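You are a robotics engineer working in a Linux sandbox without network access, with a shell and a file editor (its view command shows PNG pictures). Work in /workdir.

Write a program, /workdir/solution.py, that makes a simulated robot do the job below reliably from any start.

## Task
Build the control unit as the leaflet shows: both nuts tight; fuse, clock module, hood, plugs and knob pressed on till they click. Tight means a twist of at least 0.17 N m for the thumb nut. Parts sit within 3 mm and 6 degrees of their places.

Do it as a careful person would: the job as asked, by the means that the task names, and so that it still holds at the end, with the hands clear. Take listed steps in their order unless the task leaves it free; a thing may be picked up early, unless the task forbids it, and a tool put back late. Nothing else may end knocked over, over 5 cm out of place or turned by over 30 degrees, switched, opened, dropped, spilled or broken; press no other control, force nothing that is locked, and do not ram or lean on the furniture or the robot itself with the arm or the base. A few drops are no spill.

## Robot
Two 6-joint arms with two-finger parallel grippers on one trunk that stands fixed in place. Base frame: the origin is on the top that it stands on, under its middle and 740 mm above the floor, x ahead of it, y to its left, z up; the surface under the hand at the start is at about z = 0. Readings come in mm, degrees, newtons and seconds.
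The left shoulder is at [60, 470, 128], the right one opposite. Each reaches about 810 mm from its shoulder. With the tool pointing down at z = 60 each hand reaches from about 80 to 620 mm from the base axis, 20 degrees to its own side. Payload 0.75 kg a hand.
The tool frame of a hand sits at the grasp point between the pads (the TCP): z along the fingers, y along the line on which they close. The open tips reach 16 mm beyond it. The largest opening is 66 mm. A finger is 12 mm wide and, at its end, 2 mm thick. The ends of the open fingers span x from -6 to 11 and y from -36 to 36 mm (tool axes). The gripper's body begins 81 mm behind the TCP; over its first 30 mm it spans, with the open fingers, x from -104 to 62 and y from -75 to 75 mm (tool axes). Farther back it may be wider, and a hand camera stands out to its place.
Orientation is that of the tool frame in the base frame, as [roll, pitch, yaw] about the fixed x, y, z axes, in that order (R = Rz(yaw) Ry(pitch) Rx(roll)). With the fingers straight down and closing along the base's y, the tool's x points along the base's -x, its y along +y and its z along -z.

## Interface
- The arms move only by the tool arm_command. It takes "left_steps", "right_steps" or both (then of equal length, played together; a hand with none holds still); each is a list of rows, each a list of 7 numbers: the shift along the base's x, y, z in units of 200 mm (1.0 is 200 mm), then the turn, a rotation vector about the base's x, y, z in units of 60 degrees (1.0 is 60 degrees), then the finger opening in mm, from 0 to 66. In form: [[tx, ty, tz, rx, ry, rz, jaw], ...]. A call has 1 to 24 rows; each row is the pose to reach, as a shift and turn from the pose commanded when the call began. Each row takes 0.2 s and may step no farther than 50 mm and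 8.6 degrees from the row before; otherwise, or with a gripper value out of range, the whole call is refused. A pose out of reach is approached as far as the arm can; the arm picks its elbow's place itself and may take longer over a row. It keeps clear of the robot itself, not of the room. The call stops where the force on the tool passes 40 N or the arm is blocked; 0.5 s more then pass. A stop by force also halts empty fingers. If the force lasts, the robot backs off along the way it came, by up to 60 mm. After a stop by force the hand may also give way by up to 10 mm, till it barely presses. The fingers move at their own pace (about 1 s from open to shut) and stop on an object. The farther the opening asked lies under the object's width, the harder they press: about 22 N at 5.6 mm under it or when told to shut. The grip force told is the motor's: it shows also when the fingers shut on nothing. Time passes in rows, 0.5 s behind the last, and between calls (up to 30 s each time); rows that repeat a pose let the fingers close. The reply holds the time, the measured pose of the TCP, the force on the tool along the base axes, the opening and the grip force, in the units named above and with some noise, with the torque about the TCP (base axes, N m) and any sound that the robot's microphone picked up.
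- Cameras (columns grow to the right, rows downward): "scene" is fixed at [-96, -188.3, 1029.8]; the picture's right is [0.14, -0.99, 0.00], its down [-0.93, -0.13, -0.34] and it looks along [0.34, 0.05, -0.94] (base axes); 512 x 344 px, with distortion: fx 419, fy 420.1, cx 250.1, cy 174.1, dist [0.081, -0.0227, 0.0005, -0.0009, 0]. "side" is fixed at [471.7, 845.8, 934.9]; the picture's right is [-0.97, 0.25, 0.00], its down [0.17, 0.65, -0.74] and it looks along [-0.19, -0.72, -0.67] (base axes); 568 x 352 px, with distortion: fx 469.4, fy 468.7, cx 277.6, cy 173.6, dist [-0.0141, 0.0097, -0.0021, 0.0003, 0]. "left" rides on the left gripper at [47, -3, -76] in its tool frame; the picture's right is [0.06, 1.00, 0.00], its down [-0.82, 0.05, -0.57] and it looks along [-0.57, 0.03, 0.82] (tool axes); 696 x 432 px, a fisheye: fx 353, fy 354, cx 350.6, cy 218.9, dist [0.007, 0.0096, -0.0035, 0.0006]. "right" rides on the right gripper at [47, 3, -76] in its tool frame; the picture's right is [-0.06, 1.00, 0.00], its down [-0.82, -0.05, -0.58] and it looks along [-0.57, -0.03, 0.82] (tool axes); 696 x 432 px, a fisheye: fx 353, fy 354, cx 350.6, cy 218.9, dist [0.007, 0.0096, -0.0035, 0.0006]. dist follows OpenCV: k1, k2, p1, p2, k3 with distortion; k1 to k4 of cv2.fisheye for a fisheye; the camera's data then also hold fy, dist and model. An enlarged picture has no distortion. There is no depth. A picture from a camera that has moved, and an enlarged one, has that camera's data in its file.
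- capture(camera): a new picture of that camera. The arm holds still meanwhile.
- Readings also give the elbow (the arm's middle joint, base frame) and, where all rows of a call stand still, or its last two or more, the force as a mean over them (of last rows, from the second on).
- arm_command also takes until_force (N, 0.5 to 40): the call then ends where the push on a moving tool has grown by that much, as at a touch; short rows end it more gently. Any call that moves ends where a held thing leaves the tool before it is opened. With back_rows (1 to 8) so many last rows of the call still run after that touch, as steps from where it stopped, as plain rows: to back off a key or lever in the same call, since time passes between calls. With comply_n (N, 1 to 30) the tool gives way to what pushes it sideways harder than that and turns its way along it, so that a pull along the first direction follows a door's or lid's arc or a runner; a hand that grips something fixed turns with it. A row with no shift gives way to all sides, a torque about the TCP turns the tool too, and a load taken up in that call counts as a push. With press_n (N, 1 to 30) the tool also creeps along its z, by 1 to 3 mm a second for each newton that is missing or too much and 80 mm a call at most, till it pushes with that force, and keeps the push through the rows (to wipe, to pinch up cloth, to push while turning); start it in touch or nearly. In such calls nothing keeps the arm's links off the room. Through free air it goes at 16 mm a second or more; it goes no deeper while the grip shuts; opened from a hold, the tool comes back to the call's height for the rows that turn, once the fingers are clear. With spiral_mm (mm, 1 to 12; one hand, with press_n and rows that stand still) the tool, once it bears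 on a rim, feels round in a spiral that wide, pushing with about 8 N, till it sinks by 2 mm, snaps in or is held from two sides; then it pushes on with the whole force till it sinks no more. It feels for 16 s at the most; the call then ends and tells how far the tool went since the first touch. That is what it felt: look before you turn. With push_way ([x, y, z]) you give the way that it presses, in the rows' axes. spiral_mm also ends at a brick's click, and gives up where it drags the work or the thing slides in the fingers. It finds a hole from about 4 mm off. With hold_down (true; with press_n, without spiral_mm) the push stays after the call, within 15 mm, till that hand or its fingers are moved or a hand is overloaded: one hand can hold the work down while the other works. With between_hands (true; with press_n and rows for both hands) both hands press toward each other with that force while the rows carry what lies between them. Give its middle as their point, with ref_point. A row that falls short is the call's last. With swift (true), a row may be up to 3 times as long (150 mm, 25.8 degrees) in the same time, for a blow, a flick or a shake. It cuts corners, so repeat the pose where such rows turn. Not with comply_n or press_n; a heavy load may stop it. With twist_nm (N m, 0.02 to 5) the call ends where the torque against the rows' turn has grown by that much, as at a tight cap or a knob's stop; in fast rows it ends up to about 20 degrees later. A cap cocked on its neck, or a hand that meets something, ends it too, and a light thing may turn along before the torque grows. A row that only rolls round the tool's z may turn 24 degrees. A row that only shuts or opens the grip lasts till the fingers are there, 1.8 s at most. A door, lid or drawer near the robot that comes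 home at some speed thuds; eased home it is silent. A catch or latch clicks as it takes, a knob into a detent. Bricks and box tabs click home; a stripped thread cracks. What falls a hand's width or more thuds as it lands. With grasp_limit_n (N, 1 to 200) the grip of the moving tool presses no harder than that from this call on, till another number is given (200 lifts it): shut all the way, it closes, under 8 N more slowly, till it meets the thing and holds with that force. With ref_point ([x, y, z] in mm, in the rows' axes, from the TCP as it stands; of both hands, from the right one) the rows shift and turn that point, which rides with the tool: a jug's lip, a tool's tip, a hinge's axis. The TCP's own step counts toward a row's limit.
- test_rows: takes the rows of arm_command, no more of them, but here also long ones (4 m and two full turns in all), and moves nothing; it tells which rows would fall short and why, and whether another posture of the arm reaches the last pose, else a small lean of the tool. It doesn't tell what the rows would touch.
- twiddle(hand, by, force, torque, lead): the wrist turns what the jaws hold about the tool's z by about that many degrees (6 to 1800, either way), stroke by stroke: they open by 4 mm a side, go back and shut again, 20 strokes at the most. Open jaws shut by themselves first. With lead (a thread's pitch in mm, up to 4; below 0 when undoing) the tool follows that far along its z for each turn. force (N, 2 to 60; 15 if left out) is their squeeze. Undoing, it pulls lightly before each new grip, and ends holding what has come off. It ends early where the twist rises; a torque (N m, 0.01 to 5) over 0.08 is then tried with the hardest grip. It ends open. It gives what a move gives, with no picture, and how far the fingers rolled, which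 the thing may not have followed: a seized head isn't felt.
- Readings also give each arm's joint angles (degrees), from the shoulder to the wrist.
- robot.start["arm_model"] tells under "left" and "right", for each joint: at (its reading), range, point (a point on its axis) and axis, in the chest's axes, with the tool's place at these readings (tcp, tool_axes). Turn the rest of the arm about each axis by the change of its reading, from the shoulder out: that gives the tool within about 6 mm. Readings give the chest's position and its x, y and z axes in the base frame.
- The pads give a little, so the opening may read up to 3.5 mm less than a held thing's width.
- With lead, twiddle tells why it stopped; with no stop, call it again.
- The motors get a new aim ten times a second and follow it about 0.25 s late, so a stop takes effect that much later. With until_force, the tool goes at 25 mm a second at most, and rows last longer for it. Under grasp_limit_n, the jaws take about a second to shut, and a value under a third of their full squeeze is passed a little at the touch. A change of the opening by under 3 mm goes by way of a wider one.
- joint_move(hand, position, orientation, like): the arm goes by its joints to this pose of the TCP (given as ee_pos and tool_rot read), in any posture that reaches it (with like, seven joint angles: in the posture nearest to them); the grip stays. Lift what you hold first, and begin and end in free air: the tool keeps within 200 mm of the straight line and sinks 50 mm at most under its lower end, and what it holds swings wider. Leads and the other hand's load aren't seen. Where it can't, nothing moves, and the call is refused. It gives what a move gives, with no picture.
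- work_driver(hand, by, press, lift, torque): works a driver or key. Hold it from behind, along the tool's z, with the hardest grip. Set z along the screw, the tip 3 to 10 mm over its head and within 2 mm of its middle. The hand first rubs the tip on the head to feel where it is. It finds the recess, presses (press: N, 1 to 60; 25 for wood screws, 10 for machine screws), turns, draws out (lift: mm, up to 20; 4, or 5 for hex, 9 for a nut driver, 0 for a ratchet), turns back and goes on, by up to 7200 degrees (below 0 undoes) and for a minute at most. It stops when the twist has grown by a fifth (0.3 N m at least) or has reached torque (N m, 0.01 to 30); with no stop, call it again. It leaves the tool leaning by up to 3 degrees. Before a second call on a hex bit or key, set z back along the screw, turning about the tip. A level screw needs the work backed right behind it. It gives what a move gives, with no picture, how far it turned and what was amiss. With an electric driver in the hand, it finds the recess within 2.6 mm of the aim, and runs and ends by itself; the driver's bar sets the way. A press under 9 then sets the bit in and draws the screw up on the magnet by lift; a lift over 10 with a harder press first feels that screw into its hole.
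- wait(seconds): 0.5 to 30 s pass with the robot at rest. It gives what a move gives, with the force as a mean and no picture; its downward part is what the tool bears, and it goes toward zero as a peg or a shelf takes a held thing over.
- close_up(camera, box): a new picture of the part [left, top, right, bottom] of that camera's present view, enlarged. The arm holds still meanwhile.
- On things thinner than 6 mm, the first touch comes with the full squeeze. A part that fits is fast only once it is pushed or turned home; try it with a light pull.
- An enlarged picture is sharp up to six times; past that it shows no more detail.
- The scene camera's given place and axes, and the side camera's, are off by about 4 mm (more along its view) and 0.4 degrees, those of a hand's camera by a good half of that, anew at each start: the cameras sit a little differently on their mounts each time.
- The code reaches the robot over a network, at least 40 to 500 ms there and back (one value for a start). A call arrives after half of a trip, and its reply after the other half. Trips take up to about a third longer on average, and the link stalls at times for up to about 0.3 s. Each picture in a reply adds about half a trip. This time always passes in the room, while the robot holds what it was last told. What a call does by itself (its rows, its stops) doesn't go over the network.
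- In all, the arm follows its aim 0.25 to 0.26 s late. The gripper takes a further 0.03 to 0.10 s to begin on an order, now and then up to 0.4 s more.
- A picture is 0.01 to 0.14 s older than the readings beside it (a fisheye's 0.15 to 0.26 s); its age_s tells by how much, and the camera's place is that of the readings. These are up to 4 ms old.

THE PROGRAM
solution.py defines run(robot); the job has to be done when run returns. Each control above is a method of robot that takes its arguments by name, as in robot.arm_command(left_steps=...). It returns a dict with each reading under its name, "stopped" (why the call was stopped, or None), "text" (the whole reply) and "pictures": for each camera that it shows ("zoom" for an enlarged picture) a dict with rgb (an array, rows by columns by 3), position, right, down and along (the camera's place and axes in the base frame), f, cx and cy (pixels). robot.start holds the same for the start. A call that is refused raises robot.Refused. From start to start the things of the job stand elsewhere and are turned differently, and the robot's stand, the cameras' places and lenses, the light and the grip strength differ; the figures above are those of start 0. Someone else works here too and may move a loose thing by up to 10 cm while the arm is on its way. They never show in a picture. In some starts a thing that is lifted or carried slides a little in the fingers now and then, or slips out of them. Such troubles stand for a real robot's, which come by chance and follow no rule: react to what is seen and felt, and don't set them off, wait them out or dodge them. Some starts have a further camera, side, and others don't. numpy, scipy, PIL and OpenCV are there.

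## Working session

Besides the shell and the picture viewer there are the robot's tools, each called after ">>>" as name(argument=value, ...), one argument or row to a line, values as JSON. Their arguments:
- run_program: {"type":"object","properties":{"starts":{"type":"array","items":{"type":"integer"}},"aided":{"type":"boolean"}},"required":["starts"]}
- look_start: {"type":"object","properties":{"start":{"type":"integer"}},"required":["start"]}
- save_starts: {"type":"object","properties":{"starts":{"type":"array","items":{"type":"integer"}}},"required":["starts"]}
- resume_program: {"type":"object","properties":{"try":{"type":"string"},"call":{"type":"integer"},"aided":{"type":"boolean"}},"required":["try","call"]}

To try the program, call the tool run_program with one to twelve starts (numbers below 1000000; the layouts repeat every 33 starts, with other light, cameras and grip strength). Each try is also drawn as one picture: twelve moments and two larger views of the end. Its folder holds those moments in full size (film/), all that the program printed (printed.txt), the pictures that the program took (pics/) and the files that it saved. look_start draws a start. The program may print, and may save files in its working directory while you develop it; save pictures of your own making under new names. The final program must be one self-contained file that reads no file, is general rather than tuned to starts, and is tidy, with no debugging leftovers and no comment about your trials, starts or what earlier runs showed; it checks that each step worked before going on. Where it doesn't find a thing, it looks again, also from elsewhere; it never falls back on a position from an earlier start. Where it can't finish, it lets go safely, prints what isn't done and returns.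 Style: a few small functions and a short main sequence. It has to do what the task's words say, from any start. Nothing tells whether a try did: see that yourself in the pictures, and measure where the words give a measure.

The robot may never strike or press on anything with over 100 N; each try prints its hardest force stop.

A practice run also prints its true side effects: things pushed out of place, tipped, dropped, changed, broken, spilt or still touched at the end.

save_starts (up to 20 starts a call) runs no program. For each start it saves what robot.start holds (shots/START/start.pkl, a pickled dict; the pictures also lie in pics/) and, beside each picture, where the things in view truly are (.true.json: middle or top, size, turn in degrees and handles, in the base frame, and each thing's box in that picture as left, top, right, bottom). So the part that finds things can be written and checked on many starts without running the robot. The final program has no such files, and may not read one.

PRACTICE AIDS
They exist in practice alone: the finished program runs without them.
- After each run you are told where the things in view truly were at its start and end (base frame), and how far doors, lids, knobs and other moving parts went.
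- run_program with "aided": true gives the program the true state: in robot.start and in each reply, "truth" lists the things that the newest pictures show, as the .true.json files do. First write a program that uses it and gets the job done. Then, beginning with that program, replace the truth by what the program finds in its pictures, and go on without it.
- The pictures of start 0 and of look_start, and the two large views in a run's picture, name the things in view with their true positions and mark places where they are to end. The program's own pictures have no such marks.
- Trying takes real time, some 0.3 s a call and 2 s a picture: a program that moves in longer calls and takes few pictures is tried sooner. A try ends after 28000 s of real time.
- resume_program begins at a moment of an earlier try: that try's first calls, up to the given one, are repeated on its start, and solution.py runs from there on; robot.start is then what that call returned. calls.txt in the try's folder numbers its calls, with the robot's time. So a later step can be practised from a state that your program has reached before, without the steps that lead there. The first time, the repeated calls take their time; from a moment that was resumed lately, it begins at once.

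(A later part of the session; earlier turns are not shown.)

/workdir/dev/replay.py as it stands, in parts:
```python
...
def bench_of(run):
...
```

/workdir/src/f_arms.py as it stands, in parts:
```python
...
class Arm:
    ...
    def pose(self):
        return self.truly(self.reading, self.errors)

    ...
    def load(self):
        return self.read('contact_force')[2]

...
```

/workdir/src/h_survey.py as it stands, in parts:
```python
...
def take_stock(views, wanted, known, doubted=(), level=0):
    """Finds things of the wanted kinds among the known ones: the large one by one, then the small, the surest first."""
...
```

```bash
cd /workdir; cat src/c_parts.py src/d_views.py src/e_fitting.py; cat dev/driver.py; cat dev/res.sh dev/lg.sh dev/ed.py dev/build.py
```

```text
# ---------------------------------------------------------------- the parts, each in the axes it has in the finished unit

# Hue, its spread, saturation from and to, brightness from and to; the bench is grey and of brightness 1.
COLOURS = {
    'any': (0, 999, -1, 2, -1, 9), 'black': (0, 999, -1, 0.35, -1, 0.62), 'dark': (0, 999, -1, 0.35, -1, 0.8),
    'pale': (0, 999, -1, 0.3, 1.1, 9), 'cream': (0, 999, -1, 0.35, 0.8, 9), 'ivory': (0, 999, -1, 0.35, 0.55, 9),
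    'red': (358, 14, 0.25, 2, 0.2, 9), 'orange': (24, 12, 0.38, 2, 0.3, 9), 'brown': (19, 16, 0.15, 0.55, 0.2, 9),
    'yellow': (48, 22, 0.2, 2, 0.7, 9), 'green': (132, 30, 0.18, 2, 0.15, 9), 'blue': (219, 14, 0.3, 2, 0.2, 9),
    'sky': (208, 16, 0.15, 0.5, 0.15, 9), 'pink': (350, 20, 0.12, 0.4, 0.3, 9),
}
FURNITURE = ('tray', 'foam', 'rack')
TRAY_TOP = 14
POSTS = [(-62, 3), (62, 3)]


def board(colour, *components):
    rings = [disc(tint, *post, size, z) for post in POSTS for tint, size, z in [('yellow', 14.4, 1.6), ('any', 6.8, 1.65)]]
    return Shape(box(colour, 0, 0, 156, 46, 0, 1.6), *rings, *components, spacing=2)


def plug(colour, ways):
    length = 5.08 * ways + 3.3
    marks = [box('any', 5.08 * (way - (ways - 1) / 2), 0, 3.3, 4.3, 26) for way in range(ways)]
    return Shape(box(colour, 0, 0, length, 12.6, 10.3, 26), box(colour, 0, 0, length - 3, 7.8, 2, 10.3),
                 box(colour, 0, 0, length - 3, 7.8, 0, 2, taper=(1, 1)), *marks)


HEADER_RIMS = [box('green', -15, 14, 26, 13, 19.8), box('green', -15, 14, 21.8, 8.6, 19.9),
               box('orange', 19, 14, 21, 13, 19.8), box('orange', 19, 14, 16.6, 8.6, 19.9)]
SHAPES = {
    'base': Shape(box('yellow', 0, -21.5, 90, 3.3, 10.8), box('dark', 0, 0, 170, 57.8, 0, 6.6), box('dark', 0, 0, 164, 52.6, 6.6, 10.8),
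                  box('dark', 0, 0, 7.7, 35.7, 10.8, 15), *[disc('dark', *post, 15.5, 10.8, 15) for post in POSTS],
                  *[disc('any', *post, 5.9, 15, 71) for post in POSTS],
                  *[disc('any', *post, 5.9, 71, 72, taper=(-0.8, -0.8)) for post in POSTS], spacing=2),
    'supply board': board('red', box('blue', -32, 3, 23.7, 21.8, 1.6, 17.5), box('black', 8, 3, 23, 8.8, 1.6, 9.4),
                          disc('any', 41, 11.5, 8.4, 1.6, 14.3), disc('any', 41, -4.5, 8.4, 1.6, 14.3), box('black', -4, -16, 9.8, 4.2, 1.6, 3)),
    'logic board': board('green', box('black', 38, 6, 15.8, 18.4, 1.6, 16.6), box('black', 4, 3, 24.8, 10.8, 1.6, 9.6),
                         box('black', -30, 6, 17.8, 14, 1.6, 3)),
    'display board': board('blue', box('green', -15, 14, 26, 13, 1.6, 19.9), box('green', -15, 14, 21.8, 8.6, 19.9),
                           box('orange', 19, 14, 21, 13, 1.6, 19.9), box('orange', 19, 14, 16.6, 8.6, 19.9),
                           box('black', -16, -10, 31.6, 14.7, 1.6, 19.4), box('any', -16, -10, 28.2, 11.2, 19.4),
                           box('any', 19, -11, 11.8, 11.8, 1.6, 8.5), disc('any', 19, -11, 6, 8.5, 32)),
    'hood': Shape(box('cream', 0, 0, 170, 58, 0, 77), box('any', -15, 14, 28.6, 15.5, 77), box('any', 19, 14, 23.6, 15.5, 77),
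                  box('any', -16, -10, 34.6, 17.5, 77), disc('any', 19, -11, 9.9, 77), spacing=2.5),
    'terminals': Shape(*HEADER_RIMS, disc('any', 19, -11, 6, 21.5, 32)),  # what the hood leaves to be seen of the display board
    'spacer': Shape(disc('ivory', 0, 0, 14, 0, 22), disc('any', 0, 0, 7, 22), disc('any', 0, 0, 7, -0.1, 0.15)),
    'nut': Shape(disc('black', 0, 0, 23.8, 5, 13), disc('black', 0, 0, 13.7, 0, 5), disc('black', 0, 0, 7.2, 13),
                 disc('black', 0, 0, 7.2, -0.1, 0.15)),
    'knob': Shape(disc('black', 0, 0, 21.7, 0, 16), disc('ivory', 0, 0, 15.8, 16), disc('black', 0, 0, 8.2, -0.1, 0.15)),
    'fuse': Shape(box('red', 0, 0, 18.7, 4.8, 7, 19), *[box('any', x, 0, 5, 1.2, 2, 7) for x in (-4.65, 4.65)],
                  *[box('any', x, 0, 5, 1.2, 0.4, 2, taper=(1.2, 0.3)) for x in (-4.65, 4.65)]),
    'clock module': Shape(box('brown', 0, 0, 23.4, 13.5, 6.8, 18.5), box('black', 0, 0, 17.8, 4.4, 1.5, 6.8),
                          box('black', 0, 0, 17.8, 4.4, 0, 1.5, taper=(1, 1))),
    'green plug': plug('green', 4),
    'orange plug': plug('orange', 3),
    'tray': Shape(box('sky', 0, 0, 226, 140, 0, 14), box('cream', -107, 0, 11, 71, 14), box('dark', 87, 47, 9, 18, 14),
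                  box('dark', 87, -48, 5, 19, 14), box('dark', 29, 47, 9, 22, 14), spacing=3),
    'foam': Shape(box('pink', 0, 0, 230, 60, 0, 12), box('black', 91, 0, 16, 36, 12, 48), box('cream', 30, 0, 13, 29, 12, 36),
                  disc('any', -31, 0, 17, 12, 25), disc('any', -85, 0, 14, 12, 36), box('cream', -108, 0, 11, 54, 12), spacing=3),
    'rack': Shape(box('dark', 0, 0, 215, 130, 0, 3), *[box('dark', 0, y, 215, 6, 3, 13) for y in (-48, 48)], spacing=3),
    'jig': Solid([box('any', 0, 135, 190, 170, 0, 40)]),  # that of another job, beside the foam
    'leaflet': Solid([('any', box('any', 0, 0, 8, 425, 0)[1], box('any', 150, 0, 8, 425, 260)[1])]),
}


# ---------------------------------------------------------------- cameras

LENS_SIZE = np.array([696, 432])
FISHEYE_OFFSET = 0.75  # pixels by which a whole picture lies beside the enlarged ones


class View:
    """A hand camera's picture with the pose that it was truly taken from."""

    def __init__(self, picture, pose):
        self.rgb, self.pose, self.blurred = picture['rgb'], pose, {}
        self.focal = np.array([picture['f'], picture.get('fy', picture['f'])])
        self.dist = picture['dist'] if picture.get('model') == 'fisheye' else None
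        self.centre = np.array([picture['cx'], picture['cy']]) - (0 if self.dist is None else FISHEYE_OFFSET)

    @property
    def eye(self):
        return self.pose[:3, 3]

    def _stretch(self, theta):
        return 1 + sum(k * theta ** (2 * i + 2) for i, k in enumerate(self.dist))

    def pixels(self, points):
        p = (np.asarray(points) - self.eye) @ self.pose[:3, :3]
        if self.dist is None:
            return p[..., :2] / np.maximum(p[..., 2:], 1e-3) * self.focal + self.centre
        theta = np.minimum(np.arctan2(np.linalg.norm(p[..., :2], axis=-1, keepdims=True), p[..., 2:]), 1.5)
        return unit(p[..., :2]) * theta * self._stretch(theta) * self.focal + self.centre

    def shows(self, points):
        pixels = self.pixels(points)
        return np.all((pixels > 4) & (pixels < np.array(self.rgb.shape[1::-1]) - 5), axis=-1)

    def tones(self, pixels, blur):
        """The colours at a table of pixels, as multiples of the bench's grey."""
        level = int(2 * np.log2(max(blur, 0.7) / 0.7))
        if level not in self.blurred:
            self.blurred[level] = cv2.GaussianBlur(self.rgb, (0, 0), 0.7 * 2 ** (level / 2))
        colours = cv2.remap(self.blurred[level], pixels.astype(np.float32), None, cv2.INTER_LINEAR, borderMode=cv2.BORDER_REPLICATE)
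        return colours / np.float32(self.arm.grey)

    def rays(self, pixels):
        """Directions in the camera's own axes."""
        xy = (np.asarray(pixels, float) - self.centre) / self.focal
        if self.dist is None:
            return unit(np.c_[xy, np.ones(len(xy))])
        theta = radius = np.linalg.norm(xy, axis=-1, keepdims=True)
        for _ in range(6):
            theta = radius / self._stretch(theta)
        return np.c_[unit(xy) * np.sin(theta), np.cos(theta)]


def picture_axes(picture):
    axes = np.eye(4)
    axes[:3, :3] = Rotation.from_matrix(np.c_[picture['right'], picture['down'], picture['along']]).as_matrix()
    return axes


# ---------------------------------------------------------------- fitting a shape to pictures

def likeness(tones, colours):
    """From 0 to 1, how well the tones agree with the colours, given by their numbers."""
    hue, saturation, value = np.moveaxis(cv2.cvtColor(tones, cv2.COLOR_RGB2HSV), -1, 0)
    middle, spread, dull, vivid, dim, bright = np.moveaxis(np.float32(list(COLOURS.values()))[colours], -1, 0)
    margins = [(spread - abs(wrap(hue - middle))) / 8, (saturation - dull) / 0.12, (vivid - saturation) / 0.12,
               (value - dim) / 0.3, (bright - value) / 0.4]
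    return np.clip(0.5 + np.min(margins, axis=0), 0, 1)


def seen(thing, spots, view, cover, limit=700):
    """Those of the thing's spots that the view shows, and where they are."""
    spots = thing.shape.in_sight(spots, thing.own(view.eye), limit)
    points = apply(thing.pose, spots.points)
    free = view.shows(points)
    for other in [*view.cover, *cover]:
        if other is not thing:
            free[free] = ~other.hides(points[free], view.eye)
    return spots[free], points[free]


def outward(thing, spots, eye):
    """For spots on edges, the direction across the edge and across the line of sight, away from their block."""
    across = unit(np.cross(spots.along, thing.own(eye) - spots.points))
    side = np.sign((across * thing.shape.normals[spots.faces].sum(1)).sum(1) + 1e-9)
    return across * side[:, None] @ thing.pose[:3, :3].T


def edge_offsets(view, spots, points, across, reach):
    """Looks across each edge for steps of colour: their offsets in mm, their strengths, and the width of a step."""
    start = view.pixels(points)
    way = view.pixels(points + 0.1 * across) * 10 - start * 10
    scale = np.median(np.linalg.norm(way, axis=1))
    step = max(reach / 12, 0.6 / scale)
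    offsets = step * np.arange(-int(reach / step) - 4, int(reach / step) + 5)
    tones = view.tones(start[:, None] + offsets[:, None] * way[:, None], 0.8 * step * scale)
    shades = np.log(tones + 0.15)
    change = np.linalg.norm(shades[:, 2:] - shades[:, :-2], axis=2)
    before, peak, after = change[:, 1:-3], change[:, 2:-2], change[:, 3:-1]
    exact = offsets[3:-3] + step * 0.5 * (before - after) / np.minimum(before + after - 2 * peak, -1e-6)
    own = likeness(np.ascontiguousarray(tones[:, :-6]), spots.colours[:, None])
    strength = ((peak > before) & (peak >= after)) * peak ** 2 / (peak ** 2 + 0.12 ** 2) * (0.4 + 0.6 * own)
    return np.clip(exact, -99, 99), strength, step


def fit(things, views, reach, cover=(), spread=(10, 10, 10, 15, 15, 15), axes=np.eye(4)):
    """The things, moved as one so that their edges meet those in the views, from up to reach mm away.

    The spread tells how far they may be off, in the given axes. All views but the last may be a little off too.
    """
    pivot, moved = shift(*things[0].centre), things
    frame = np.kron(np.eye(2), axes[:3, :3])
    trust = np.diag(np.full(6 + 2 * len(views), 0.5 ** -2))
    trust[:6, :6], trust[-2:, -2:] = frame @ np.diag(np.array(spread, float) ** -2) @ frame.T, 1e4 * np.eye(2)
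    state = np.zeros(len(trust))
    for span in np.geomspace(reach, 0.8, 2 + int(np.log2(reach))):
        rows = []
        for (i, view), thing in itertools.product(enumerate(views), moved):
            spots, points = seen(thing, thing.shape.edges, view, [*cover, *moved])
            if len(points) >= 8:
                across, slope = outward(thing, spots, view.eye), np.zeros((len(points), len(state)))
                slope[:, :6] = np.c_[across, np.radians(np.cross(points - moved[0].centre, across))]
                slope[:, 6 + 2 * i:8 + 2 * i] = across @ view.pose[:3, :2]
                slack = view.pose[:3, :2] @ state[6 + 2 * i:8 + 2 * i]
                offset, strength, step = edge_offsets(view, spots, points + slack, across, span)
                padding = ((0, 0), (0, 30 - offset.shape[1]))
                rows.append((slope, np.pad(offset, padding), np.pad(strength, padding), np.full(len(points), step)))
        if rows:
            state += agreeing_step(*map(np.concatenate, zip(*rows)), span, trust, state)
            moved = [thing.at(nudged(pivot, state[:6]) @ inverse(pivot) @ thing.pose) for thing in things]
    return moved


def agreeing_step(slope, offsets, strengths, steps, span, trust, state):
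    """The step on which most edges agree, each choosing the nearest strong one of its offsets."""
    move, rows = np.zeros(len(state)), np.arange(len(slope))
    for width in np.geomspace(0.6 * span, 0.2 * span, 6):
        width = np.maximum(width, steps)
        appeal = strengths * np.exp(-0.5 * ((offsets - (slope @ move)[:, None]) / width[:, None]) ** 2)
        best = appeal.argmax(1)
        weight = appeal[rows, best] / (3 * width) ** 2
        move = np.linalg.solve(slope.T @ (slope * weight[:, None]) + trust,
                               slope.T @ (weight * offsets[rows, best]) - trust @ state)
    return move


def outline(thing, views, cover=()):
    """From 0 to 1, how well the views bear out the thing's edges."""
    edges = [np.zeros(5)]
    for view in views:
        spots, points = seen(thing, thing.shape.edges, view, cover)
        if len(points) >= 8:
            offsets, strengths, step = edge_offsets(view, spots, points, outward(thing, spots, view.eye), 1.5)
            edges.append((strengths * np.exp(-0.5 * (offsets / max(0.5, 1.2 * step)) ** 2)).max(1))
    return np.concatenate(edges).mean()


def agreement(thing, views, cover=()):
    """From 0 to 1, how well the views bear out the thing's edges and colours."""
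    colours = [np.zeros(5)]
    for view in views:
        spots, points = seen(thing, thing.shape.faces, view, cover, 400)
        if len(points) >= 8:
            colours.append(likeness(view.tones(view.pixels(points)[None], 1), spots.colours)[0][spots.colours > 0])
    return outline(thing, views, cover) * np.concatenate(colours).mean()
import sys; sys.path[:0]=['/workdir/dev']
import D,S
def run(robot):
    S.DEV_LIMIT=4; S.DEV_UNTIL=15
    S.run(D.Counted(robot))
#!/bin/bash
# res.sh try checkpoint until limit
sed "s/=LIMIT/=${4:-1}/; s/=UNTIL/=$3/; s#runs/CK#runs/$1/ck_$2.pkl#" /workdir/dev/resume.py > /workdir/solution.py; grep "^checkpoint $2 " /workdir/runs/$1/log.txt
#!/bin/bash
# lg.sh run start [exclude-regex] [width]
sed 's/  */ /g; s/\[ /[/g; s/ \]/]/g; s/-0\. /0 /g; s/\. / /g' /workdir/runs/$1_start$2/log.txt | grep -v "joints allow\|stops so far\|test_rows\|${3:-creep}" | cut -c1-${4:-160}
def sub(f,a,b,c=1):
    s=open(f).read(); assert a in s,(f,a); open(f,'w').write(s.replace(a,b) if c==0 else s.replace(a,b,c))
def between(f,a,b,new):
    s=open(f).read(); i=s.index(a); j=s.index(b,i) if b else len(s); open(f,'w').write(s[:i]+new+s[j:])
"""concatenates src/ into one file without the dev lines"""
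import glob,re,sys,subprocess
text=''.join(open(f).read() for f in sorted(glob.glob('/workdir/src/[a-z]_*.py')))
text=''.join(l for l in text.splitlines(True) if not l.rstrip().endswith('#DBG'))
assert not re.search(r'\blog\(\'|heard\(|DEV_|truth|dump_views|checkpoint|\.dbg|dev_start|DBG',text)
out=sys.argv[1] if len(sys.argv)>1 else '/workdir/solution.py'
open(out,'w').write(text); compile(text,out,'exec'); print(len(text.splitlines()),'lines')
```

```bash
cd /workdir; for s in 73 44 67 72 51 65; do echo == $s; cat runs/043_start$s/printed.txt | cut -c1-150 | head -40; done; cat dev/replay.py; cat dev/D.py | head -120
```

```text
== 73
supply board: the supply board jams
fuse: the fuse is not where it was
fuse: the fingers missed the fuse
logic board: the right arm was stopped: stopped in row 1 (right hand): the held thing left the tool; the commanded pose is now the measured one
logic board: the logic board jams
display board: the display board is not home
display board: the display board is not where it was
display board: the display board is not where it was
display board: the display board is not where it was
display board: the display board is not where it was
display board: the display board is not where it was
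display board: the display board is not where it was
display board: the display board is not where it was
Not done: display board, nut, nut, hood, green plug, orange plug, knob
== 44
logic board: the logic board is not where it was
logic board: the logic board jams
clock module: the clock module is not home
clock module: the unit is not where it was
nut: the nut is not home
The control unit is built.
== 67
fuse: the fuse is not home
knob: the knob is not where it was
The control unit is built.
== 72
fuse: the fuse is not home
fuse: the fingers missed the fuse
fuse: the fuse is not home
spacer: the fingers missed the spacer
The control unit is built.
== 51
spacer: the spacer is not where it was
spacer: the fingers missed the spacer
hood: the right arm was stopped: stopped in row 5 (right hand): the held thing left the tool; the commanded pose is now the measured one
The control unit is built.
== 65
logic board: no logic board is to be seen
logic board: there is no room to grasp the logic board
logic board: the right arm was stopped: stopped in row 1 (right hand): the held thing left the tool; the commanded pose is now the measured one
nut: the nut is not where it was
The control unit is built.
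"""rebuilds arms and views of a run of the tidy file from its pictures"""
import sys; sys.path[:0]=['/workdir/dev']
from D import *
def pic_of(f):
    pic=json.load(open(f[:-3]+'json')); pic['rgb']=cv2.imread(f)[...,::-1].copy(); return pic
def view_of(f,arm,jaw):
    pic=pic_of(f); cam=picture_axes(pic); cam[:3,3]=pic['position']; reading=cam@inverse(arm.given)
    v=View(pic,arm.camera(reading,arm.errors)); v.arm=arm; v.reading=reading; v.tool=arm.truly(reading,arm.errors); v.cover=[Thing(fingers(jaw),v.tool)]; v.jaw=jaw; return v
def bench_of(run):
    s=int(run.split('start')[-1]); B=Bench(FakeRobot(s)); views=[]
    for a in B.arms:
        cam=picture_axes(a.lens); cam[:3,3]=a.lens['position']; a.given=inverse(a.reading)@cam
        fs=sorted(glob.glob(run+'/pics/*_%s.png'%a.side),key=lambda f:int(f.split('/')[-1].split('_')[0]))[1:1+len(SURVEY[a.side])]
        views+=[view_of(f,a,66) for f in fs]
    c=run+'/cal.pkl'
    if not os.path.exists(c):
        P=calibrate(B.arms,views)
        dump((P,[(a.errors,bench_grey([v for v in views if v.arm is a])) for a in B.arms]),c)
    B.cloud,E=pickle.load(open(c,'rb'))
    for a,(e,g) in zip(B.arms,E): a.errors,a.grey=e,g
    for v in views: v.pose=v.arm.camera(v.reading,v.arm.errors); v.cover=[v.cover[0].at(v.arm.truly(v.reading,v.arm.errors))]
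    B.views=views; B.zoom=lambda i,side,jaw:view_of(run+'/pics/%03d_zoom.png'%i,B.arms[side=='r'],jaw)
    return B
if __name__=='__main__':
    for s in sys.argv[1:]:
        B=bench_of('/workdir/runs/043_start'+s); P=B.cloud
        for a in B.arms: print(s,a.side,a.errors,a.given[:3,3])
        for k in ('base','tray','hood'):
            t,=take_stock(B.views,[k],B.fixed); print(' ',k,t.pose[:3,3],rotvec(t.pose))
def set_unit(B,n,pose):
    B.unit=[Thing(SHAPES['base'],pose,'base')]+[Thing(SHAPES[k],pose@shift(*p),k) for k,p,e in STEPS[:n]]
def side_of(B,run,i):
    """which arm took the zoom: the one for which the unit's fit is better"""
"""dev helpers"""
import pickle,json,glob,time
from S import *
def pack(v,**kw):
    d={k:x for k,x in v.__dict__.items() if k in('pose','focal','centre','dist','reading','jaw','mask')}
    d['png']=cv2.imencode('.png',v.rgb)[1]; d['side']=v.arm.side if hasattr(v,'arm') else None; d.update(kw); return d
def unpack(d):
    v=View.__new__(View); v.__dict__.update(d); v.rgb=cv2.imdecode(d['png'],1); v.blurred={}; return v
def load(f): return [unpack(d) for d in pickle.load(open(f,'rb'))]
def dump(vs,f): pickle.dump(vs,open(f,'wb'))
def truth_of(start):
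    th={}
    for f in sorted(glob.glob(f'/workdir/shots/{start%33}/pics/*.true.json')):
        for t in json.load(open(f))['things']: th[(t['name'],tuple(t['centre']))]=t
    return list(th.values())
import os
def start_no(): return int(os.getcwd().split('start')[-1].split('_')[0])
def quick_arms(robot):
    arms=[Arm(robot,s) for s in ('left','right')]
    for a,e in zip(arms,pickle.load(open(f'/workdir/data/errors{start_no()}.pkl','rb'))): a.errors=e
    sv=load(f'/workdir/data/survey{start_no()}.pkl'); dress(sv,sv)
    for a in arms: a.grey=[v.arm.grey for v in sv if v.side==a.side][0]
    return arms

class FakeArm: pass
def dress(vs,survey):
    """gives loaded views their arm's grey and fingers"""
    G=np.stack(np.meshgrid(np.arange(450,50,-8.),np.arange(300,-500,-8.),[0],indexing='ij'),-1).reshape(-1,3)
    arms={}
    for side in ('left','right'):
        a=arms[side]=FakeArm(); a.side=side; px=[]
        for v in survey:
            if v.side!=side: continue
            uv=v.pixels(G[v.shows(G)&(unit(v.pose[:3,3]-G)[...,2]>0.62)]).astype(int); uv=uv[v.mask[uv[:,1],uv[:,0]]>0]; px.append(v.rgb[uv[:,1],uv[:,0]])
        a.grey=np.median(np.vstack(px),axis=0)
    for v in vs:
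        v.arm=arms[v.side]; s=1 if v.side=='right' else -1
        M=shift(47,2.8*s,-75.8); M[:3,:3]=Rotation.from_matrix(np.array([[-.06*s,1,0],[-.82,-.05*s,-.575],[-.57,-.035*s,.82]]).T).as_matrix()
        v.cover=[Thing(Solid(hand(v.jaw+5,v.jaw-5).blocks[4:]),v.pose@inverse(M))]
    return vs
def kind_of(t):
    n=t['name']
    if 'plug' in n: return 'green plug' if t['size'][0]>22 else 'orange plug'
    return {'control unit base':'base','control unit hood':'hood','thumb nut':'nut','control knob':'knob','blade fuse':'fuse'}.get(n,n)
def overlay(v,items,gain=1.0):
    im=(np.clip(v.rgb/v.arm.grey*0.5*gain,0,1)**0.75*255).astype(np.uint8)[...,::-1].copy()
    for t in items:
        sp,P=seen(t,t.shape.edges,v,items,5000)
        for p in v.pixels(P): cv2.circle(im,(int(p[0]*16),int(p[1]*16)),16,(255,0,255),-1,cv2.LINE_AA,4)
    return im
def true_things(s):
    return [Thing(SHAPES[k],T,k) for k,q,T,t in pickle.load(open(f'/workdir/data/true{s}.pkl','rb'))]
def save_ov(v,items,name): cv2.imwrite(name+'.jpg',overlay(v,items))
class FakeRobot:
    def __init__(s,n): s.start=pickle.load(open(f'/workdir/shots/{n}/start.pkl','rb'))
def quick_bench(robot,n=None):
    n=start_no() if n is None else n
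    B=Bench(robot); sv=load(f'/workdir/data/survey{n}.pkl'); dress(sv,sv)
    for a,e in zip(B.arms,pickle.load(open(f'/workdir/data/errors{n}.pkl','rb'))):
        a.errors=e; a.grey=[v.arm.grey for v in sv if v.side==a.side][0]
    B.arms[1].edge=bench_edge([v for v in sv if v.side=="right"])
    W=true_things(n); B.unit=[t for t in W if t.kind=='base']; B.loose=[t for t in W if t.kind!='base']; B.loose=[settled(t,Relief([Thing(SHAPES[k],T,k) for k,T in pickle.load(open(f'/workdir/data/found{n}.pkl','rb')) if k in FURNITURE])) for t in B.loose]; B.views=sv
    F=[Thing(SHAPES[k],T,k) for k,T in pickle.load(open(f'/workdir/data/found{n}.pkl','rb'))]
    B.furniture=[t for t in F if t.kind in FURNITURE]; B.fixed+=leaflets(pickle.load(open(f'/workdir/data/cloud{n}.pkl','rb')))
    return B

class Counted:
    """counts the calls, for checkpoints"""
    def __init__(s,robot,n=0): s.robot,s.n,s.start,s.Refused=robot,n,robot.start,robot.Refused
    def __getattr__(s,name):
        def f(**kw): s.n+=1; return getattr(s.robot,name)(**kw)
        return f
def checkpoint(B,tag):
    r=B.arms[0].robot; strip=lambda ts:[(t.kind or t.shape,t.pose) for t in ts]
    d=dict(n=r.n,arms=[{k:(v if k!='held' or v is None else strip([v])[0]) for k,v in a.__dict__.items() if k!='robot'} for a in B.arms],busy=B.busy and B.busy.side,**{k:strip(getattr(B,k)) for k in('fixed','furniture','loose','unit')})
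    for a in d['arms']: a['reply']={k:v for k,v in a['reply'].items() if k!='pictures'}
    dump(d,'ck_%s.pkl'%tag); log('checkpoint',tag,'call',r.n,'clock',max(a.reply['clock'] for a in B.arms))
def restore(robot,f):
    d=pickle.load(open(f,'rb')); r=Counted(robot,d['n']) if robot else None; B=Bench.__new__(Bench); B.arms=[]
    th=lambda k,T:Thing(SHAPES[k],T,k) if isinstance(k,str) else Thing(k,T)
    for x in d['arms']:
        a=Arm.__new__(Arm); a.edge,a.push=-638,0; a.__dict__.update(x); a.robot=r; a.held=a.held and th(*a.held); B.arms.append(a)
    for k in('fixed','furniture','loose','unit'): setattr(B,k,[th(*x) for x in d[k]])
    B.random,B.failures=np.random.default_rng(0),0; B.doubted=[]; B.brought=B.threaded=False; B.busy={a.side:a for a in B.arms}.get(d['busy']); return B

def zooms(run):
    return sorted(glob.glob(run+'/pics/*_zoom.png'),key=lambda f:int(f.split('/')[-1].split('_')[0]))
def match_zoom(run,p):
    """index of the zoom picture under overlay number p"""
    o=cv2.imread(glob.glob(run+'/p%03d_*.jpg'%p)[0],0); t=lambda i:(lambda a:(a-a.mean())/a.std())(np.float32(cv2.resize(i,(24,24),interpolation=cv2.INTER_AREA)))
    c=run+'/thumbs.pkl'
    if not os.path.exists(c): dump([t(cv2.imread(f,0)) for f in zooms(run)],c)
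    return int(np.argmax([(t(o)*x).mean() for x in pickle.load(open(c,'rb'))]))
def zoom_view(run,i,arm,jaw):
    f=zooms(run)[i]; pic=json.load(open(f[:-3]+'json')); pic['rgb']=cv2.imread(f)[...,::-1].copy()
    cam=picture_axes(pic); cam[:3,3]=pic['position']; reading=cam@inverse(arm.mount)
    v=View(pic,arm.camera(reading,arm.errors)); v.arm=arm; v.tool=arm.truly(reading,arm.errors); v.cover=[Thing(fingers(jaw),v.tool)]; return v
def aimed_at(vs):
    A=sum(np.eye(3)-np.outer(d,d) for d in [v.pose[:3,:3]@v.rays([np.array(v.rgb.shape[1::-1])/2])[0] for v in vs])
    b=sum((np.eye(3)-np.outer(d,d))@v.eye for v in vs for d in [v.pose[:3,:3]@v.rays([np.array(v.rgb.shape[1::-1])/2])[0]])
    return np.linalg.solve(A,b)
```

```bash
cd /workdir; ls runs | tail -60; cat src/i_planning.py
```

```text
024_start2
025_start0
025_start1
026_start11
027_start11
028_start12
028_start13
028_start14
028_start15
028_start16
028_start17
028_start18
028_start19
028_start2
028_start5
029_start18
030_start18
031_start18
032_start18
033_start18
034_start20
034_start21
034_start22
034_start23
034_start24
034_start25
034_start26
034_start27
034_start28
034_start29
035_start30
035_start31
035_start32
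035_start33
035_start34
035_start36
035_start37
035_start39
035_start40
035_start41
035_start42
035_start43
036_start34
037_start34
038_start34
039_start34
040_start34
042_start32
043_start35
043_start38
043_start44
043_start46
043_start51
043_start55
043_start62
043_start63
043_start65
043_start67
043_start72
043_start73


# ---------------------------------------------------------------- planning a move

# Where a part may be pinched: the point, the direction of closing (none for any diameter) and the width; the two best first.
GRIPS = {
    'supply board': [((-32, 3, 10), X, 23.7), ((-32, 3, 10), Y, 21.8)],
    'logic board': [((38, 6, 9.5), X, 15.8), ((38, 6, 9.5), Y, 18.4), ((4, 3, 7.3), Y, 10.8)],
    'display board': [((-15, 1.6, 12), Y, 37.9), ((-16, -10, 12), X, 31.6), ((-15, 14, 12), X, 26)],
    'hood': [((x, 0, 64), Y, 58) for x in (0, -25, 25)],
    'spacer': [((0, 0, 14), None, 14), ((0, 0, 11), Z, 22)],
    'nut': [((0, 0, 10), None, 23.8)],
    'knob': [((0, 0, 9), None, 21.7), ((0, 0, 8), Z, 16)],
    'fuse': [((0, 0, 15), X, 18.7), ((0, 0, 15), Y, 4.8), ((0, 0, 1), X, 14.3), ((4.6, 0, 9.7), Z, 18.6), ((-4.6, 0, 9.7), Z, 18.6)],
    'clock module': [((0, 0, 14), Y, 13.5), ((0, 0, 14), X, 23.4)],
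    'green plug': [((0, 0, 19.5), Y, 12.6), ((0, 0, 19.5), X, 23.6)],
    'orange plug': [((0, 0, 19.5), Y, 12.6), ((0, 0, 19.5), X, 18.5)],
}
PAD = np.array([3.4, 0, 10.5])  # in the tool's axes; the pad reaches 5 mm farther to the tip and to each side
TIP = np.array([3.4, 0, 15.5])
TILTS = (0, 12, 25, 35, 45, 55, 70, 90, 110, 125, 135, 145, 160, 180)
STEEPEST, TRAVEL_HEIGHT = 57, 120
STAND = 100  # the radius of an arm's stand
PICKING_REACH, FITTING_REACH = 650, 600  # farther out an arm is too unsteady


@dataclass
class Grasp:
    """The tool's pose in the axes of the thing that it holds."""
    arm: Arm
    pose: np.ndarray
    width: float
    opening: float
    cost: float


class Relief:
    """How high things stand on the bench, mm by mm."""
    CORNER, SIZE = np.array([-200, -800]), (1000, 1650)

    def __init__(self, things):
        self.heights = np.zeros(self.SIZE, np.float32)
        for corner, tops in [thing.relief for thing in things]:
            i, j = corner - self.CORNER
            part = self.heights[i:i + tops.shape[0], j:j + tops.shape[1]]
            np.maximum(part, tops, out=part)
        self.widened = functools.cache(lambda spare, heights=self.heights: cv2.dilate(heights, np.ones((2 * spare + 1,) * 2)))

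    def cells(self, points):
        return tuple(np.clip(np.rint(points[:, :2] - self.CORNER), 0, np.array(self.SIZE) - 1).astype(int).T)

    def clears(self, points, spare):
        """Whether the points can come straight down to where they are, with so many mm to spare on all sides."""
        return (points[:, 2] - self.widened(max(spare, 0))[self.cells(points)]).min() > min(spare, 0)


def end_for_end(kind):
    return shift(*2 * SHAPES[kind].centre) @ turn(Y * 180)


def spins(kind):
    """The turns after which a part looks the same."""
    ends = [np.eye(4), end_for_end(kind)] if kind == 'spacer' else [np.eye(4)]
    step = 15 if kind in ROUND else 180 if SHAPES[kind].small else 360
    return np.array([turn(Z * spin) @ end for spin in range(0, 360, step) for end in ends])


def lean(tools):
    """How awkwardly the tool leans."""
    tilt = angle(tools[..., :3, 2], -Z)
    return np.where(tilt < STEEPEST, tilt / 15 + 12 * abs(tools[..., 2, 1]), np.inf)


def strain(arm, tools, start):
    """A cost for running the joints near their ends or far from the angles at the start, and the hand near its stand."""
    margin = np.minimum(leeway(arm, tools), leeway(arm, raised(tools, 40)))
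    hull = hand_points(66, 66)[::61] @ tools[:, :2, :3].transpose(0, 2, 1) + tools[:, None, :2, 3]
    margin = np.minimum(margin, (np.linalg.norm(hull - arm.shoulder[:2], axis=2).min(1) - STAND) / 2)
    return np.where(margin > 3, 12 / np.maximum(margin, 3) + abs(arm.angles(tools) - start).max(-1) / 150, np.inf)


@functools.cache
def pinches(kind):
    """Poses of the tool, in the part's axes, that pinch it, with the widths and the costs."""
    tilts = [tilt for tilt in range(-179, 181) if abs(tilt) in TILTS[:None if SHAPES[kind].small else 3 + (kind == 'hood')]]
    found = []
    for rank, (point, closing, width) in enumerate(GRIPS[kind]):
        across = [turn(Z * spin)[:3, 1] for spin in range(0, 360, 15)] if closing is None else [closing, -closing]
        for way, tilt in itertools.product(across, tilts):
            found.append((shift(*point) @ align(Y, way) @ turn(Y * tilt) @ DOWN @ shift(*-PAD), width, 3 * (rank > 1 or rank > 0 and kind in ('hood', 'display board'))))
    return tuple(map(np.array, zip(*found)))


def grasps(thing, arms, relief, spare):
    """The ways to pick the thing up with so much room to spare, the handiest first."""
    poses, widths, costs = pinches(thing.kind)
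    up, floor, found = thing.pose[2, :3], thing.corners[:, 2].min(), []
    tools = thing.pose @ turn(Z * np.degrees(np.arctan2(up[1], up[0])) * (thing.kind in ROUND)) @ poses
    costs = costs + lean(tools) + np.array([strain(arm, tools, arm.wanted) for arm in arms])
    for i in np.flatnonzero((costs.min(0) < np.inf) & (abs(tools[:, 2, 1]) < 0.6)):
        for margin, extra in itertools.product((12, 7), (0, 0.9, 2, 4)):
            opening = min(widths[i] + margin, 66)
            points = apply(tools[i], hand_points(opening, widths[i]))
            lift = max(floor + 0.6 - points[:, 2].min(), 0) + extra
            if lift * abs(tools[i, 2, :3]).max() < 4.5 and relief.clears(points + Z * lift, spare):
                pose = inverse(thing.pose) @ raised(tools[i], lift)
                found += [Grasp(arm, pose, widths[i], opening, cost + extra / 3 + 9 / margin)
                          for arm, cost in zip(arms, costs[:, i]) if cost < np.inf]
                break
    return sorted(found, key=lambda grasp: grasp.cost)


def moves(thing, options, relief, spare):
    """The grasps and poses to leave the thing at that the hand has room for, the cheapest first.

    Each option is a grasp with a stack of poses and their costs.
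    """
    rated = []
    for grasp, poses, costs in options:
        tools = poses @ grasp.pose
        costs = costs + grasp.cost + 1.5 * lean(tools) + strain(grasp.arm, tools, grasp.arm.angles(thing.pose @ grasp.pose))
        rated += [(cost, grasp, pose) for cost, pose in zip(costs, poses) if cost < np.inf]
    for _, grasp, pose in sorted(rated, key=lambda option: option[0])[:3000]:
        if relief.clears(apply(pose @ grasp.pose, hand_points(grasp.width + 6, grasp.width)), spare):
            yield grasp, pose


def turns_left(kind, up):
    """How many quarter turns a part that rests with this direction up still needs."""
    tilt = angle(up, Z)
    return round((abs(tilt - 90) if kind == 'fuse' else min(tilt, 180 - tilt) if kind == 'spacer' else tilt) / 90)


def settings_down(thing, ways, spots):
    """Ways to lay the thing on a free spot, the more upright the better."""
    for grasp in ways:
        side = np.cross(grasp.pose[:3, 1], Z)
        ups = [Y, -Y] if thing.kind == 'fuse' else [Z, -Z, side, -side] if thing.shape.small else [Z]
        for up in ups if abs(grasp.pose[2, 1]) < 0.5 or thing.kind == 'fuse' else [-grasp.pose[:3, 2]]:
            if angle(up, -grasp.pose[:3, 2]) < STEEPEST:
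                rest = align(up, Z) @ shift(*-thing.shape.centre)
                poses = turn(np.arange(0, 360, 30)[:, None] * Z) @ raised(rest, -thing.at(rest).corners[:, 2].min())
                yield from ((grasp, shift(*spot) @ poses, 20 * turns_left(thing.kind, up) + i / 3) for i, spot in enumerate(spots))
```

```bash
cd /workdir; cat dev/S.py | head -80; (time python3 dev/replay.py 73 44) 2>&1 | cut -c1-220 & (python3 dev/replay.py 67 72 > /tmp/w/rp2.txt 2>&1); wait; cut -c1-220 /tmp/w/rp2.txt
```

```text
"""loads all source pieces into one namespace"""
import glob,os
os.environ.setdefault('OPENBLAS_NUM_THREADS','1')
for _f in sorted(glob.glob('/workdir/src/[a-z]_*.py')):
    exec(compile(open(_f).read(),_f,'exec'),globals())
np.set_printoptions(precision=2,suppress=True,linewidth=200)
cv2.setNumThreads(1)
_pics=[0]
def log(*a,pic=None):
    import D
    if pic is not None:
        _pics[0]+=1; D.save_ov(pic[0],pic[1],'p%03d_%s'%(_pics[0],str(a[0]).replace(' ','_'))); a=a+('[p%d]'%_pics[0],)
    with open('log.txt','a') as f: print(*[('%.2f'%x if isinstance(x,(float,np.floating)) else x.round(1) if isinstance(x,np.ndarray) else x) for x in a],file=f)
def jlog(a):
    import pickle
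    if hasattr(a,'dbg') and 'runs' in os.getcwd():
        with open('jlog.pkl','ab') as f: pickle.dump((a.side,a.reply['clock'],a.shoulder,*a.dbg,a.wanted,a.ways,joints(a.shoulder,a.reading),a.read('contact_force')),f)

def heard(reply):
    for l in reply['text'].split('\n'):
        if l.strip() and not l.startswith(('left_','right_','chest','clock','stops so far')) and 'joints allow' not in l and ('pics/' not in l) and 'taken' not in l and 'times; it has' not in l: log('   **',l)
def dump_views(views):
    import D
    D.dump([D.pack(v) for v in views],'survey%d.pkl'%len(glob.glob('survey*.pkl')))
DEV_LIMIT,DEV_UNTIL,DEV_RESUME=9,99,None
def checkpoint(B,tag):
    import D; D.checkpoint(B,tag)
def dev_start(B,steps):
    import D
    if DEV_RESUME:
        B=D.restore(B.arms[0].robot.robot,DEV_RESUME); steps=steps[len(B.unit)-1:]
    return B,steps

_truth=[[]]
_heard=heard
def heard(reply):
    _heard(reply)
    if reply.get('truth'): _truth[0]=reply['truth']
def truth(arm): return ' '.join('%s:%s' % (t['name'][-4:],t['yaw'])+(':%s'%t['centre'][2] if 'nut' in t['name'] else '') for t in _truth[0] if isinstance(t,dict) and t['name'] in ('thumb nut','control unit base'))
73 left [ 0.74  0.2   0.04 -2.03  2.32  1.25  0.32 -0.47  0.85  0.04 -0.2  -0.13 -0.31  1.81 -0.16] [ 46.99  -3.71 -76.03]
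73 right [-1.36  0.43  0.36  4.75  1.01 -0.26 -3.33 -0.24  1.43 -0.07  0.   -0.    0.31 -1.81  0.16] [ 46.05   1.68 -75.7 ]
  base [284.24 -47.17  -4.02] [ 0.73  0.18 89.9 ]
  tray [313.77 138.34  -3.05] [0.46 0.61 0.11]
  hood [ 268.65 -439.99   -1.63] [ 0.27  1.55 93.99]
44 left [-0.35  0.23 -0.13  1.79 -0.39 -0.4   3.66  0.28 -5.09  0.35  0.06  0.03  0.2  -0.33  0.51] [ 46.34  -2.81 -75.82]
44 right [ 0.75  0.35 -0.56 -1.72 -1.07 -0.02 -2.97 -0.76 -1.38 -0.3   0.02  0.02 -0.2   0.33 -0.51] [ 45.98   3.8  -75.95]
  base [248.6  -44.79   0.33] [ -0.37  -0.13 -93.45]
  tray [326.07 140.08   0.79] [0.24 0.21 0.26]
  hood [ 351.59 -458.      0.52] [ -0.04  -0.15 162.93]

real	0m13.465s
user	0m12.911s
sys	0m0.265s
67 left [-0.53  0.53 -0.77  0.35 -0.18  0.85 -1.77 -0.79  2.16 -0.27 -0.3  -0.19 -0.66  1.24  0.5 ] [ 46.37  -2.13 -75.78]
67 right [-0.8   0.01  0.25  1.47  0.29  0.88 -1.66 -1.6  -3.32  0.2  -0.13 -0.07  0.66 -1.24 -0.5 ] [ 46.83   4.38 -76.02]
  base [113.3  -39.4   -0.52] [ 0.02 -0.32 97.87]
  tray [322.83  89.08   0.07] [ 0.18  0.16 -0.35]
  hood [ 306.8  -531.12   -1.9 ] [  0.38   0.06 113.45]
72 left [-0.61  0.08  0.11  2.76  0.68  2.01 -5.25 -0.7   7.14 -0.18 -0.12 -0.06 -0.47 -0.09 -0.59] [ 46.93  -3.5  -75.82]
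72 right [-0.34 -0.08 -0.23  2.03  0.51  0.38 -2.21 -0.89 -1.85 -0.24  0.02  0.02  0.47  0.09  0.59] [ 45.66   1.63 -75.9 ]
  base [243.84 -40.73   0.39] [ -0.55  -0.1  -82.95]
  tray [299.37 152.7    0.42] [-0.29  0.36  6.89]
  hood [ 233.23 -497.52    2.19] [-0.33 -0.12 64.54]
```

```bash
cd /workdir; cat > /tmp/w/lv.py <<'E'
import sys; sys.path[:0]=['/workdir/dev']
from replay import *
import io,contextlib
for s in sys.argv[1:]:
    with contextlib.redirect_stdout(io.StringIO()):
        B=bench_of('/workdir/runs/043_start'+s)
    P=B.cloud
    t0=time.time(); T=take_stock(B.views,['tray','foam','base','rack'],B.fixed)
    Q=P[(P[:,0]<450)&(abs(P[:,2])<8)]
    print(s,*['%s %.1f'%(t.kind,t.pose[2,3]) for t in T],'| cloud',len(Q),np.percentile(Q[:,2],[10,30,50,70]) if len(Q) else '', '%.0fs'%(time.time()-t0),flush=True)
E
python3 /tmp/w/lv.py 35 38 44 46 51 55 > /tmp/w/a.txt 2>&1 & python3 /tmp/w/lv.py 62 63 65 67 72 73; wait; cat /tmp/w/a.txt; grep -h "^track" runs/035_start*/log.txt | head -3; for r in runs/034_start* runs/035_start*; do echo -n "$r "; grep "^track" $r/log.txt | sed 's/.*\] \([-0-9.]*\) [0-9]* .*/\1/' | head -14 | tr '\n' ' '; echo; done
```

```text
62 tray 0.3 foam -1.6 base -0.9 rack 0.1 | cloud 179 [0.53 2.08 3.24 5.31] 7s
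Traceback (most recent call last):
  File "/tmp/w/lv.py", line 6, in <module>
    B=bench_of('/workdir/runs/043_start'+s)
  File "/workdir/dev/replay.py", line 10, in bench_of
    s=int(run.split('start')[-1]); B=Bench(FakeRobot(s)); views=[]
                                           ~~~~~~~~~^^^
  File "/workdir/dev/D.py", line 55, in __init__
    def __init__(s,n): s.start=pickle.load(open(f'/workdir/shots/{n}/start.pkl','rb'))
                                           ~~~~^^^^^^^^^^^^^^^^^^^^^^^^^^^^^^^^^^^^^^
FileNotFoundError: [Errno 2] No such file or directory: '/workdir/shots/35/start.pkl'
track [ 0.1 -0.5 -0.1 -0.  -0.  -0.1] -0.05 27 0.52 0.52 [p4]
track [-0.5 -0.5 -0.7 -0.1  0.1 -0.1] -0.78 54 0.54 0.54 [p6]
track [ 0.3 -0.1 -0.   0.1  0.   0.1] -0.79 1 0.70 0.70 [p11]
runs/034_start20 -0.70 -0.05 -0.53 -0.00 -0.44 0.09 0.06 -0.62 -0.94 0.11 -0.23 -0.23 -0.17 0.05 
runs/034_start21 -0.27 0.64 0.23 0.20 0.01 -0.80 0.15 -0.73 -0.68 -0.75 0.30 0.27 -0.40 -0.63 
runs/034_start22 -0.14 0.13 -0.20 -0.16 -0.78 -0.81 0.06 -0.65 -0.48 0.10 0.07 -0.14 -0.17 -0.23 
runs/034_start23 0.18 0.65 0.25 0.38 -0.50 0.14 -0.44 0.01 -0.04 -0.42 0.55 0.58 1.00 -0.02 
runs/034_start24 0.24 2.17 1.29 1.23 1.54 1.30 1.08 1.57 1.72 1.32 0.97 1.06 1.66 1.79 
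runs/034_start25 0.44 -0.27 -0.33 -0.59 0.20 0.28 0.40 -0.29 -0.63 -0.88 0.06 0.33 -0.05 -0.32 
runs/034_start26 -1.86 -0.70 -1.58 -0.47 -0.45 -0.63 -1.84 -0.43 -1.76 -1.37 -1.70 -0.82 -0.90 -1.02 
runs/034_start27 0.01 -0.45 -0.82 -0.11 0.51 -0.39 -0.96 0.28 0.43 -0.52 -1.08 -0.47 0.07 0.19 
runs/034_start28 -0.83 -1.10 -0.73 -0.07 0.08 -0.34 -0.47 -0.86 -0.89 0.57 -0.83 -0.22 -0.48 -0.97 
runs/034_start29 -0.14 -1.32 -0.84 -0.46 -1.12 0.99 0.24 -0.08 -0.85 -0.66 -0.62 -0.64 -1.49 -0.44 
runs/035_start30 -0.05 -0.78 -0.79 0.32 0.19 0.32 0.41 0.39 0.12 0.78 -0.06 0.06 0.11 -0.18 
runs/035_start31 -0.72 -1.97 -0.50 -0.47 -0.26 -1.79 -1.01 -0.77 -2.06 -1.49 -1.42 -1.30 -1.34 -1.83 
runs/035_start32 0.13 0.51 1.17 0.19 0.15 -0.48 -0.32 1.17 1.32 
runs/035_start33 -0.04 0.32 1.00 -1.18 -0.48 -0.50 0.02 -0.01 0.06 0.20 0.42 0.60 0.01 0.41 
runs/035_start34 0.49 0.62 -0.07 -0.90 
runs/035_start36 -0.13 -0.37 -0.94 -1.88 -1.86 -0.45 -0.51 -0.40 0.04 -0.67 -1.18 -1.18 -0.18 -1.12 
runs/035_start37 -0.03 -0.24 -0.21 0.39 0.54 0.49 -0.16 -0.56 0.23 0.45 0.73 2.08 0.78 1.12 
runs/035_start39 0.05 0.44 0.14 1.01 0.86 -0.07 -0.29 0.20 0.29 0.79 0.35 0.56 0.46 0.11 
runs/035_start40 -0.40 -1.22 -1.02 -1.03 -0.09 -1.28 -0.97 -0.04 -0.01 -0.99 -0.60 -1.01 -0.46 -1.03 
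runs/035_start41 -0.32 -0.62 -0.55 -1.38 -1.04 -1.33 -0.62 -0.85 0.15 -0.84 -1.31 -1.49 -1.27 -0.94 
runs/035_start42 0.40 0.19 0.28 1.17 -0.11 -0.75 0.12 -0.57 0.38 0.46 0.36 -0.19 -0.12 0.16 
runs/035_start43 0.34 -0.53 -0.66 -0.46 -0.51 -1.03 -0.89 -0.01 -0.37 -1.19 -1.60 -1.10 -0.19 -0.26 Traceback (most recent call last):
  File "/tmp/w/lv.py", line 6, in <module>
    B=bench_of('/workdir/runs/043_start'+s)
  File "/workdir/dev/replay.py", line 10, in bench_of
    s=int(run.split('start')[-1]); B=Bench(FakeRobot(s)); views=[]
                                           ~~~~~~~~~^^^
  File "/workdir/dev/D.py", line 55, in __init__
    def __init__(s,n): s.start=pickle.load(open(f'/workdir/shots/{n}/start.pkl','rb'))
                                           ~~~~^^^^^^^^^^^^^^^^^^^^^^^^^^^^^^^^^^^^^^
FileNotFoundError: [Errno 2] No such file or directory: '/workdir/shots/63/start.pkl'
```

>>> save_starts(
  starts=[35,38,46,63],
)

```text
shots/35: start.pkl, pics/000_scene.true.json, pics/000_right.true.json, pics/000_left.true.json, pics/000_side.true.json
shots/38: start.pkl, pics/000_scene.true.json, pics/000_right.true.json, pics/000_left.true.json, pics/000_side.true.json
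shots/46: start.pkl, pics/000_scene.true.json, pics/000_right.true.json, pics/000_left.true.json, pics/000_side.true.json
shots/63: start.pkl, pics/000_scene.true.json, pics/000_right.true.json, pics/000_left.true.json, pics/000_side.true.json
```

```bash
cd /workdir; python3 /tmp/w/lv.py 35 38 44 46 51 55 > /tmp/w/a.txt 2>&1 & python3 /tmp/w/lv.py 62 63 65 67 72 73; wait; cat /tmp/w/a.txt; python3 - <<'E'
import json,glob
for s in (35,38,44,46,51,55,62,63,65,67,72,73):
    for t in json.load(open(f'/workdir/shots/{s}/pics/000_scene.true.json'))['things']:
        if 'base' in t['name']: print(s,t['centre'],t['yaw'],t['size'])
E
```

```text
62 tray 0.3 foam -1.6 base -0.9 rack 0.1 | cloud 179 [0.53 2.08 3.24 5.31] 7s
63 tray -0.8 foam -0.8 base -0.6 rack -1.5 | cloud 615 [-0.81  1.09  2.02  3.09] 7s
65 tray 0.9 foam 1.2 base 0.2 rack -0.2 | cloud 223 [-0.73  1.65  2.76  4.21] 6s
67 tray 0.1 foam 0.6 base -0.5 rack -1.9 | cloud 260 [-1.77  0.43  2.37  3.92] 6s
72 tray 0.4 foam -0.2 base 0.4 rack 1.4 | cloud 384 [-0.25  1.53  2.87  4.18] 7s
73 tray -3.1 foam -2.1 base -4.0 rack -3.8 | cloud 577 [-3.51 -0.82  1.36  4.33] 8s
35 tray 1.2 foam 0.9 base 0.9 rack 0.9 | cloud 119 [0.22 2.48 4.21 5.87] 7s
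38 tray 0.9 foam 1.0 base 0.2 rack -0.0 | cloud 270 [-1.09  1.27  2.47  3.82] 6s
44 tray 0.8 foam 0.7 base 0.3 rack 0.0 | cloud 395 [-0.45  1.48  2.49  3.78] 6s
46 tray -0.7 foam -0.9 base -1.2 rack -0.8 | cloud 409 [-2.08 -0.38  0.74  2.2 ] 8s
51 tray -0.4 foam -0.9 base 0.1 rack 0.1 | cloud 101 [-2.94  1.53  3.32  5.62] 8s
55 tray 1.7 foam 1.7 base 0.1 rack -0.9 | cloud 675 [-0.32  1.4   2.28  3.02] 10s
35 [387.0, -97.0, 36.0] 5.0 [170.0, 58.0, 72.0]
38 [364.0, -66.0, 36.0] -172.0 [170.0, 58.0, 72.0]
44 [244.0, -46.0, 36.0] -94.0 [170.0, 58.0, 72.0]
46 [273.0, -9.0, 36.0] -93.0 [170.0, 58.0, 72.0]
51 [156.0, -12.0, 36.0] -156.0 [170.0, 58.0, 72.0]
55 [225.0, -57.0, 36.0] 32.0 [170.0, 58.0, 72.0]
62 [258.0, -77.0, 36.0] 78.0 [170.0, 58.0, 72.0]
63 [265.0, 0.0, 36.0] -90.0 [170.0, 58.0, 72.0]
65 [265.0, -50.0, 36.0] -90.0 [170.0, 58.0, 72.0]
67 [113.0, -42.0, 36.0] 98.0 [170.0, 58.0, 72.0]
72 [244.0, -42.0, 36.0] -83.0 [170.0, 58.0, 72.0]
73 [292.0, -48.0, 36.0] 90.0 [170.0, 58.0, 72.0]
```

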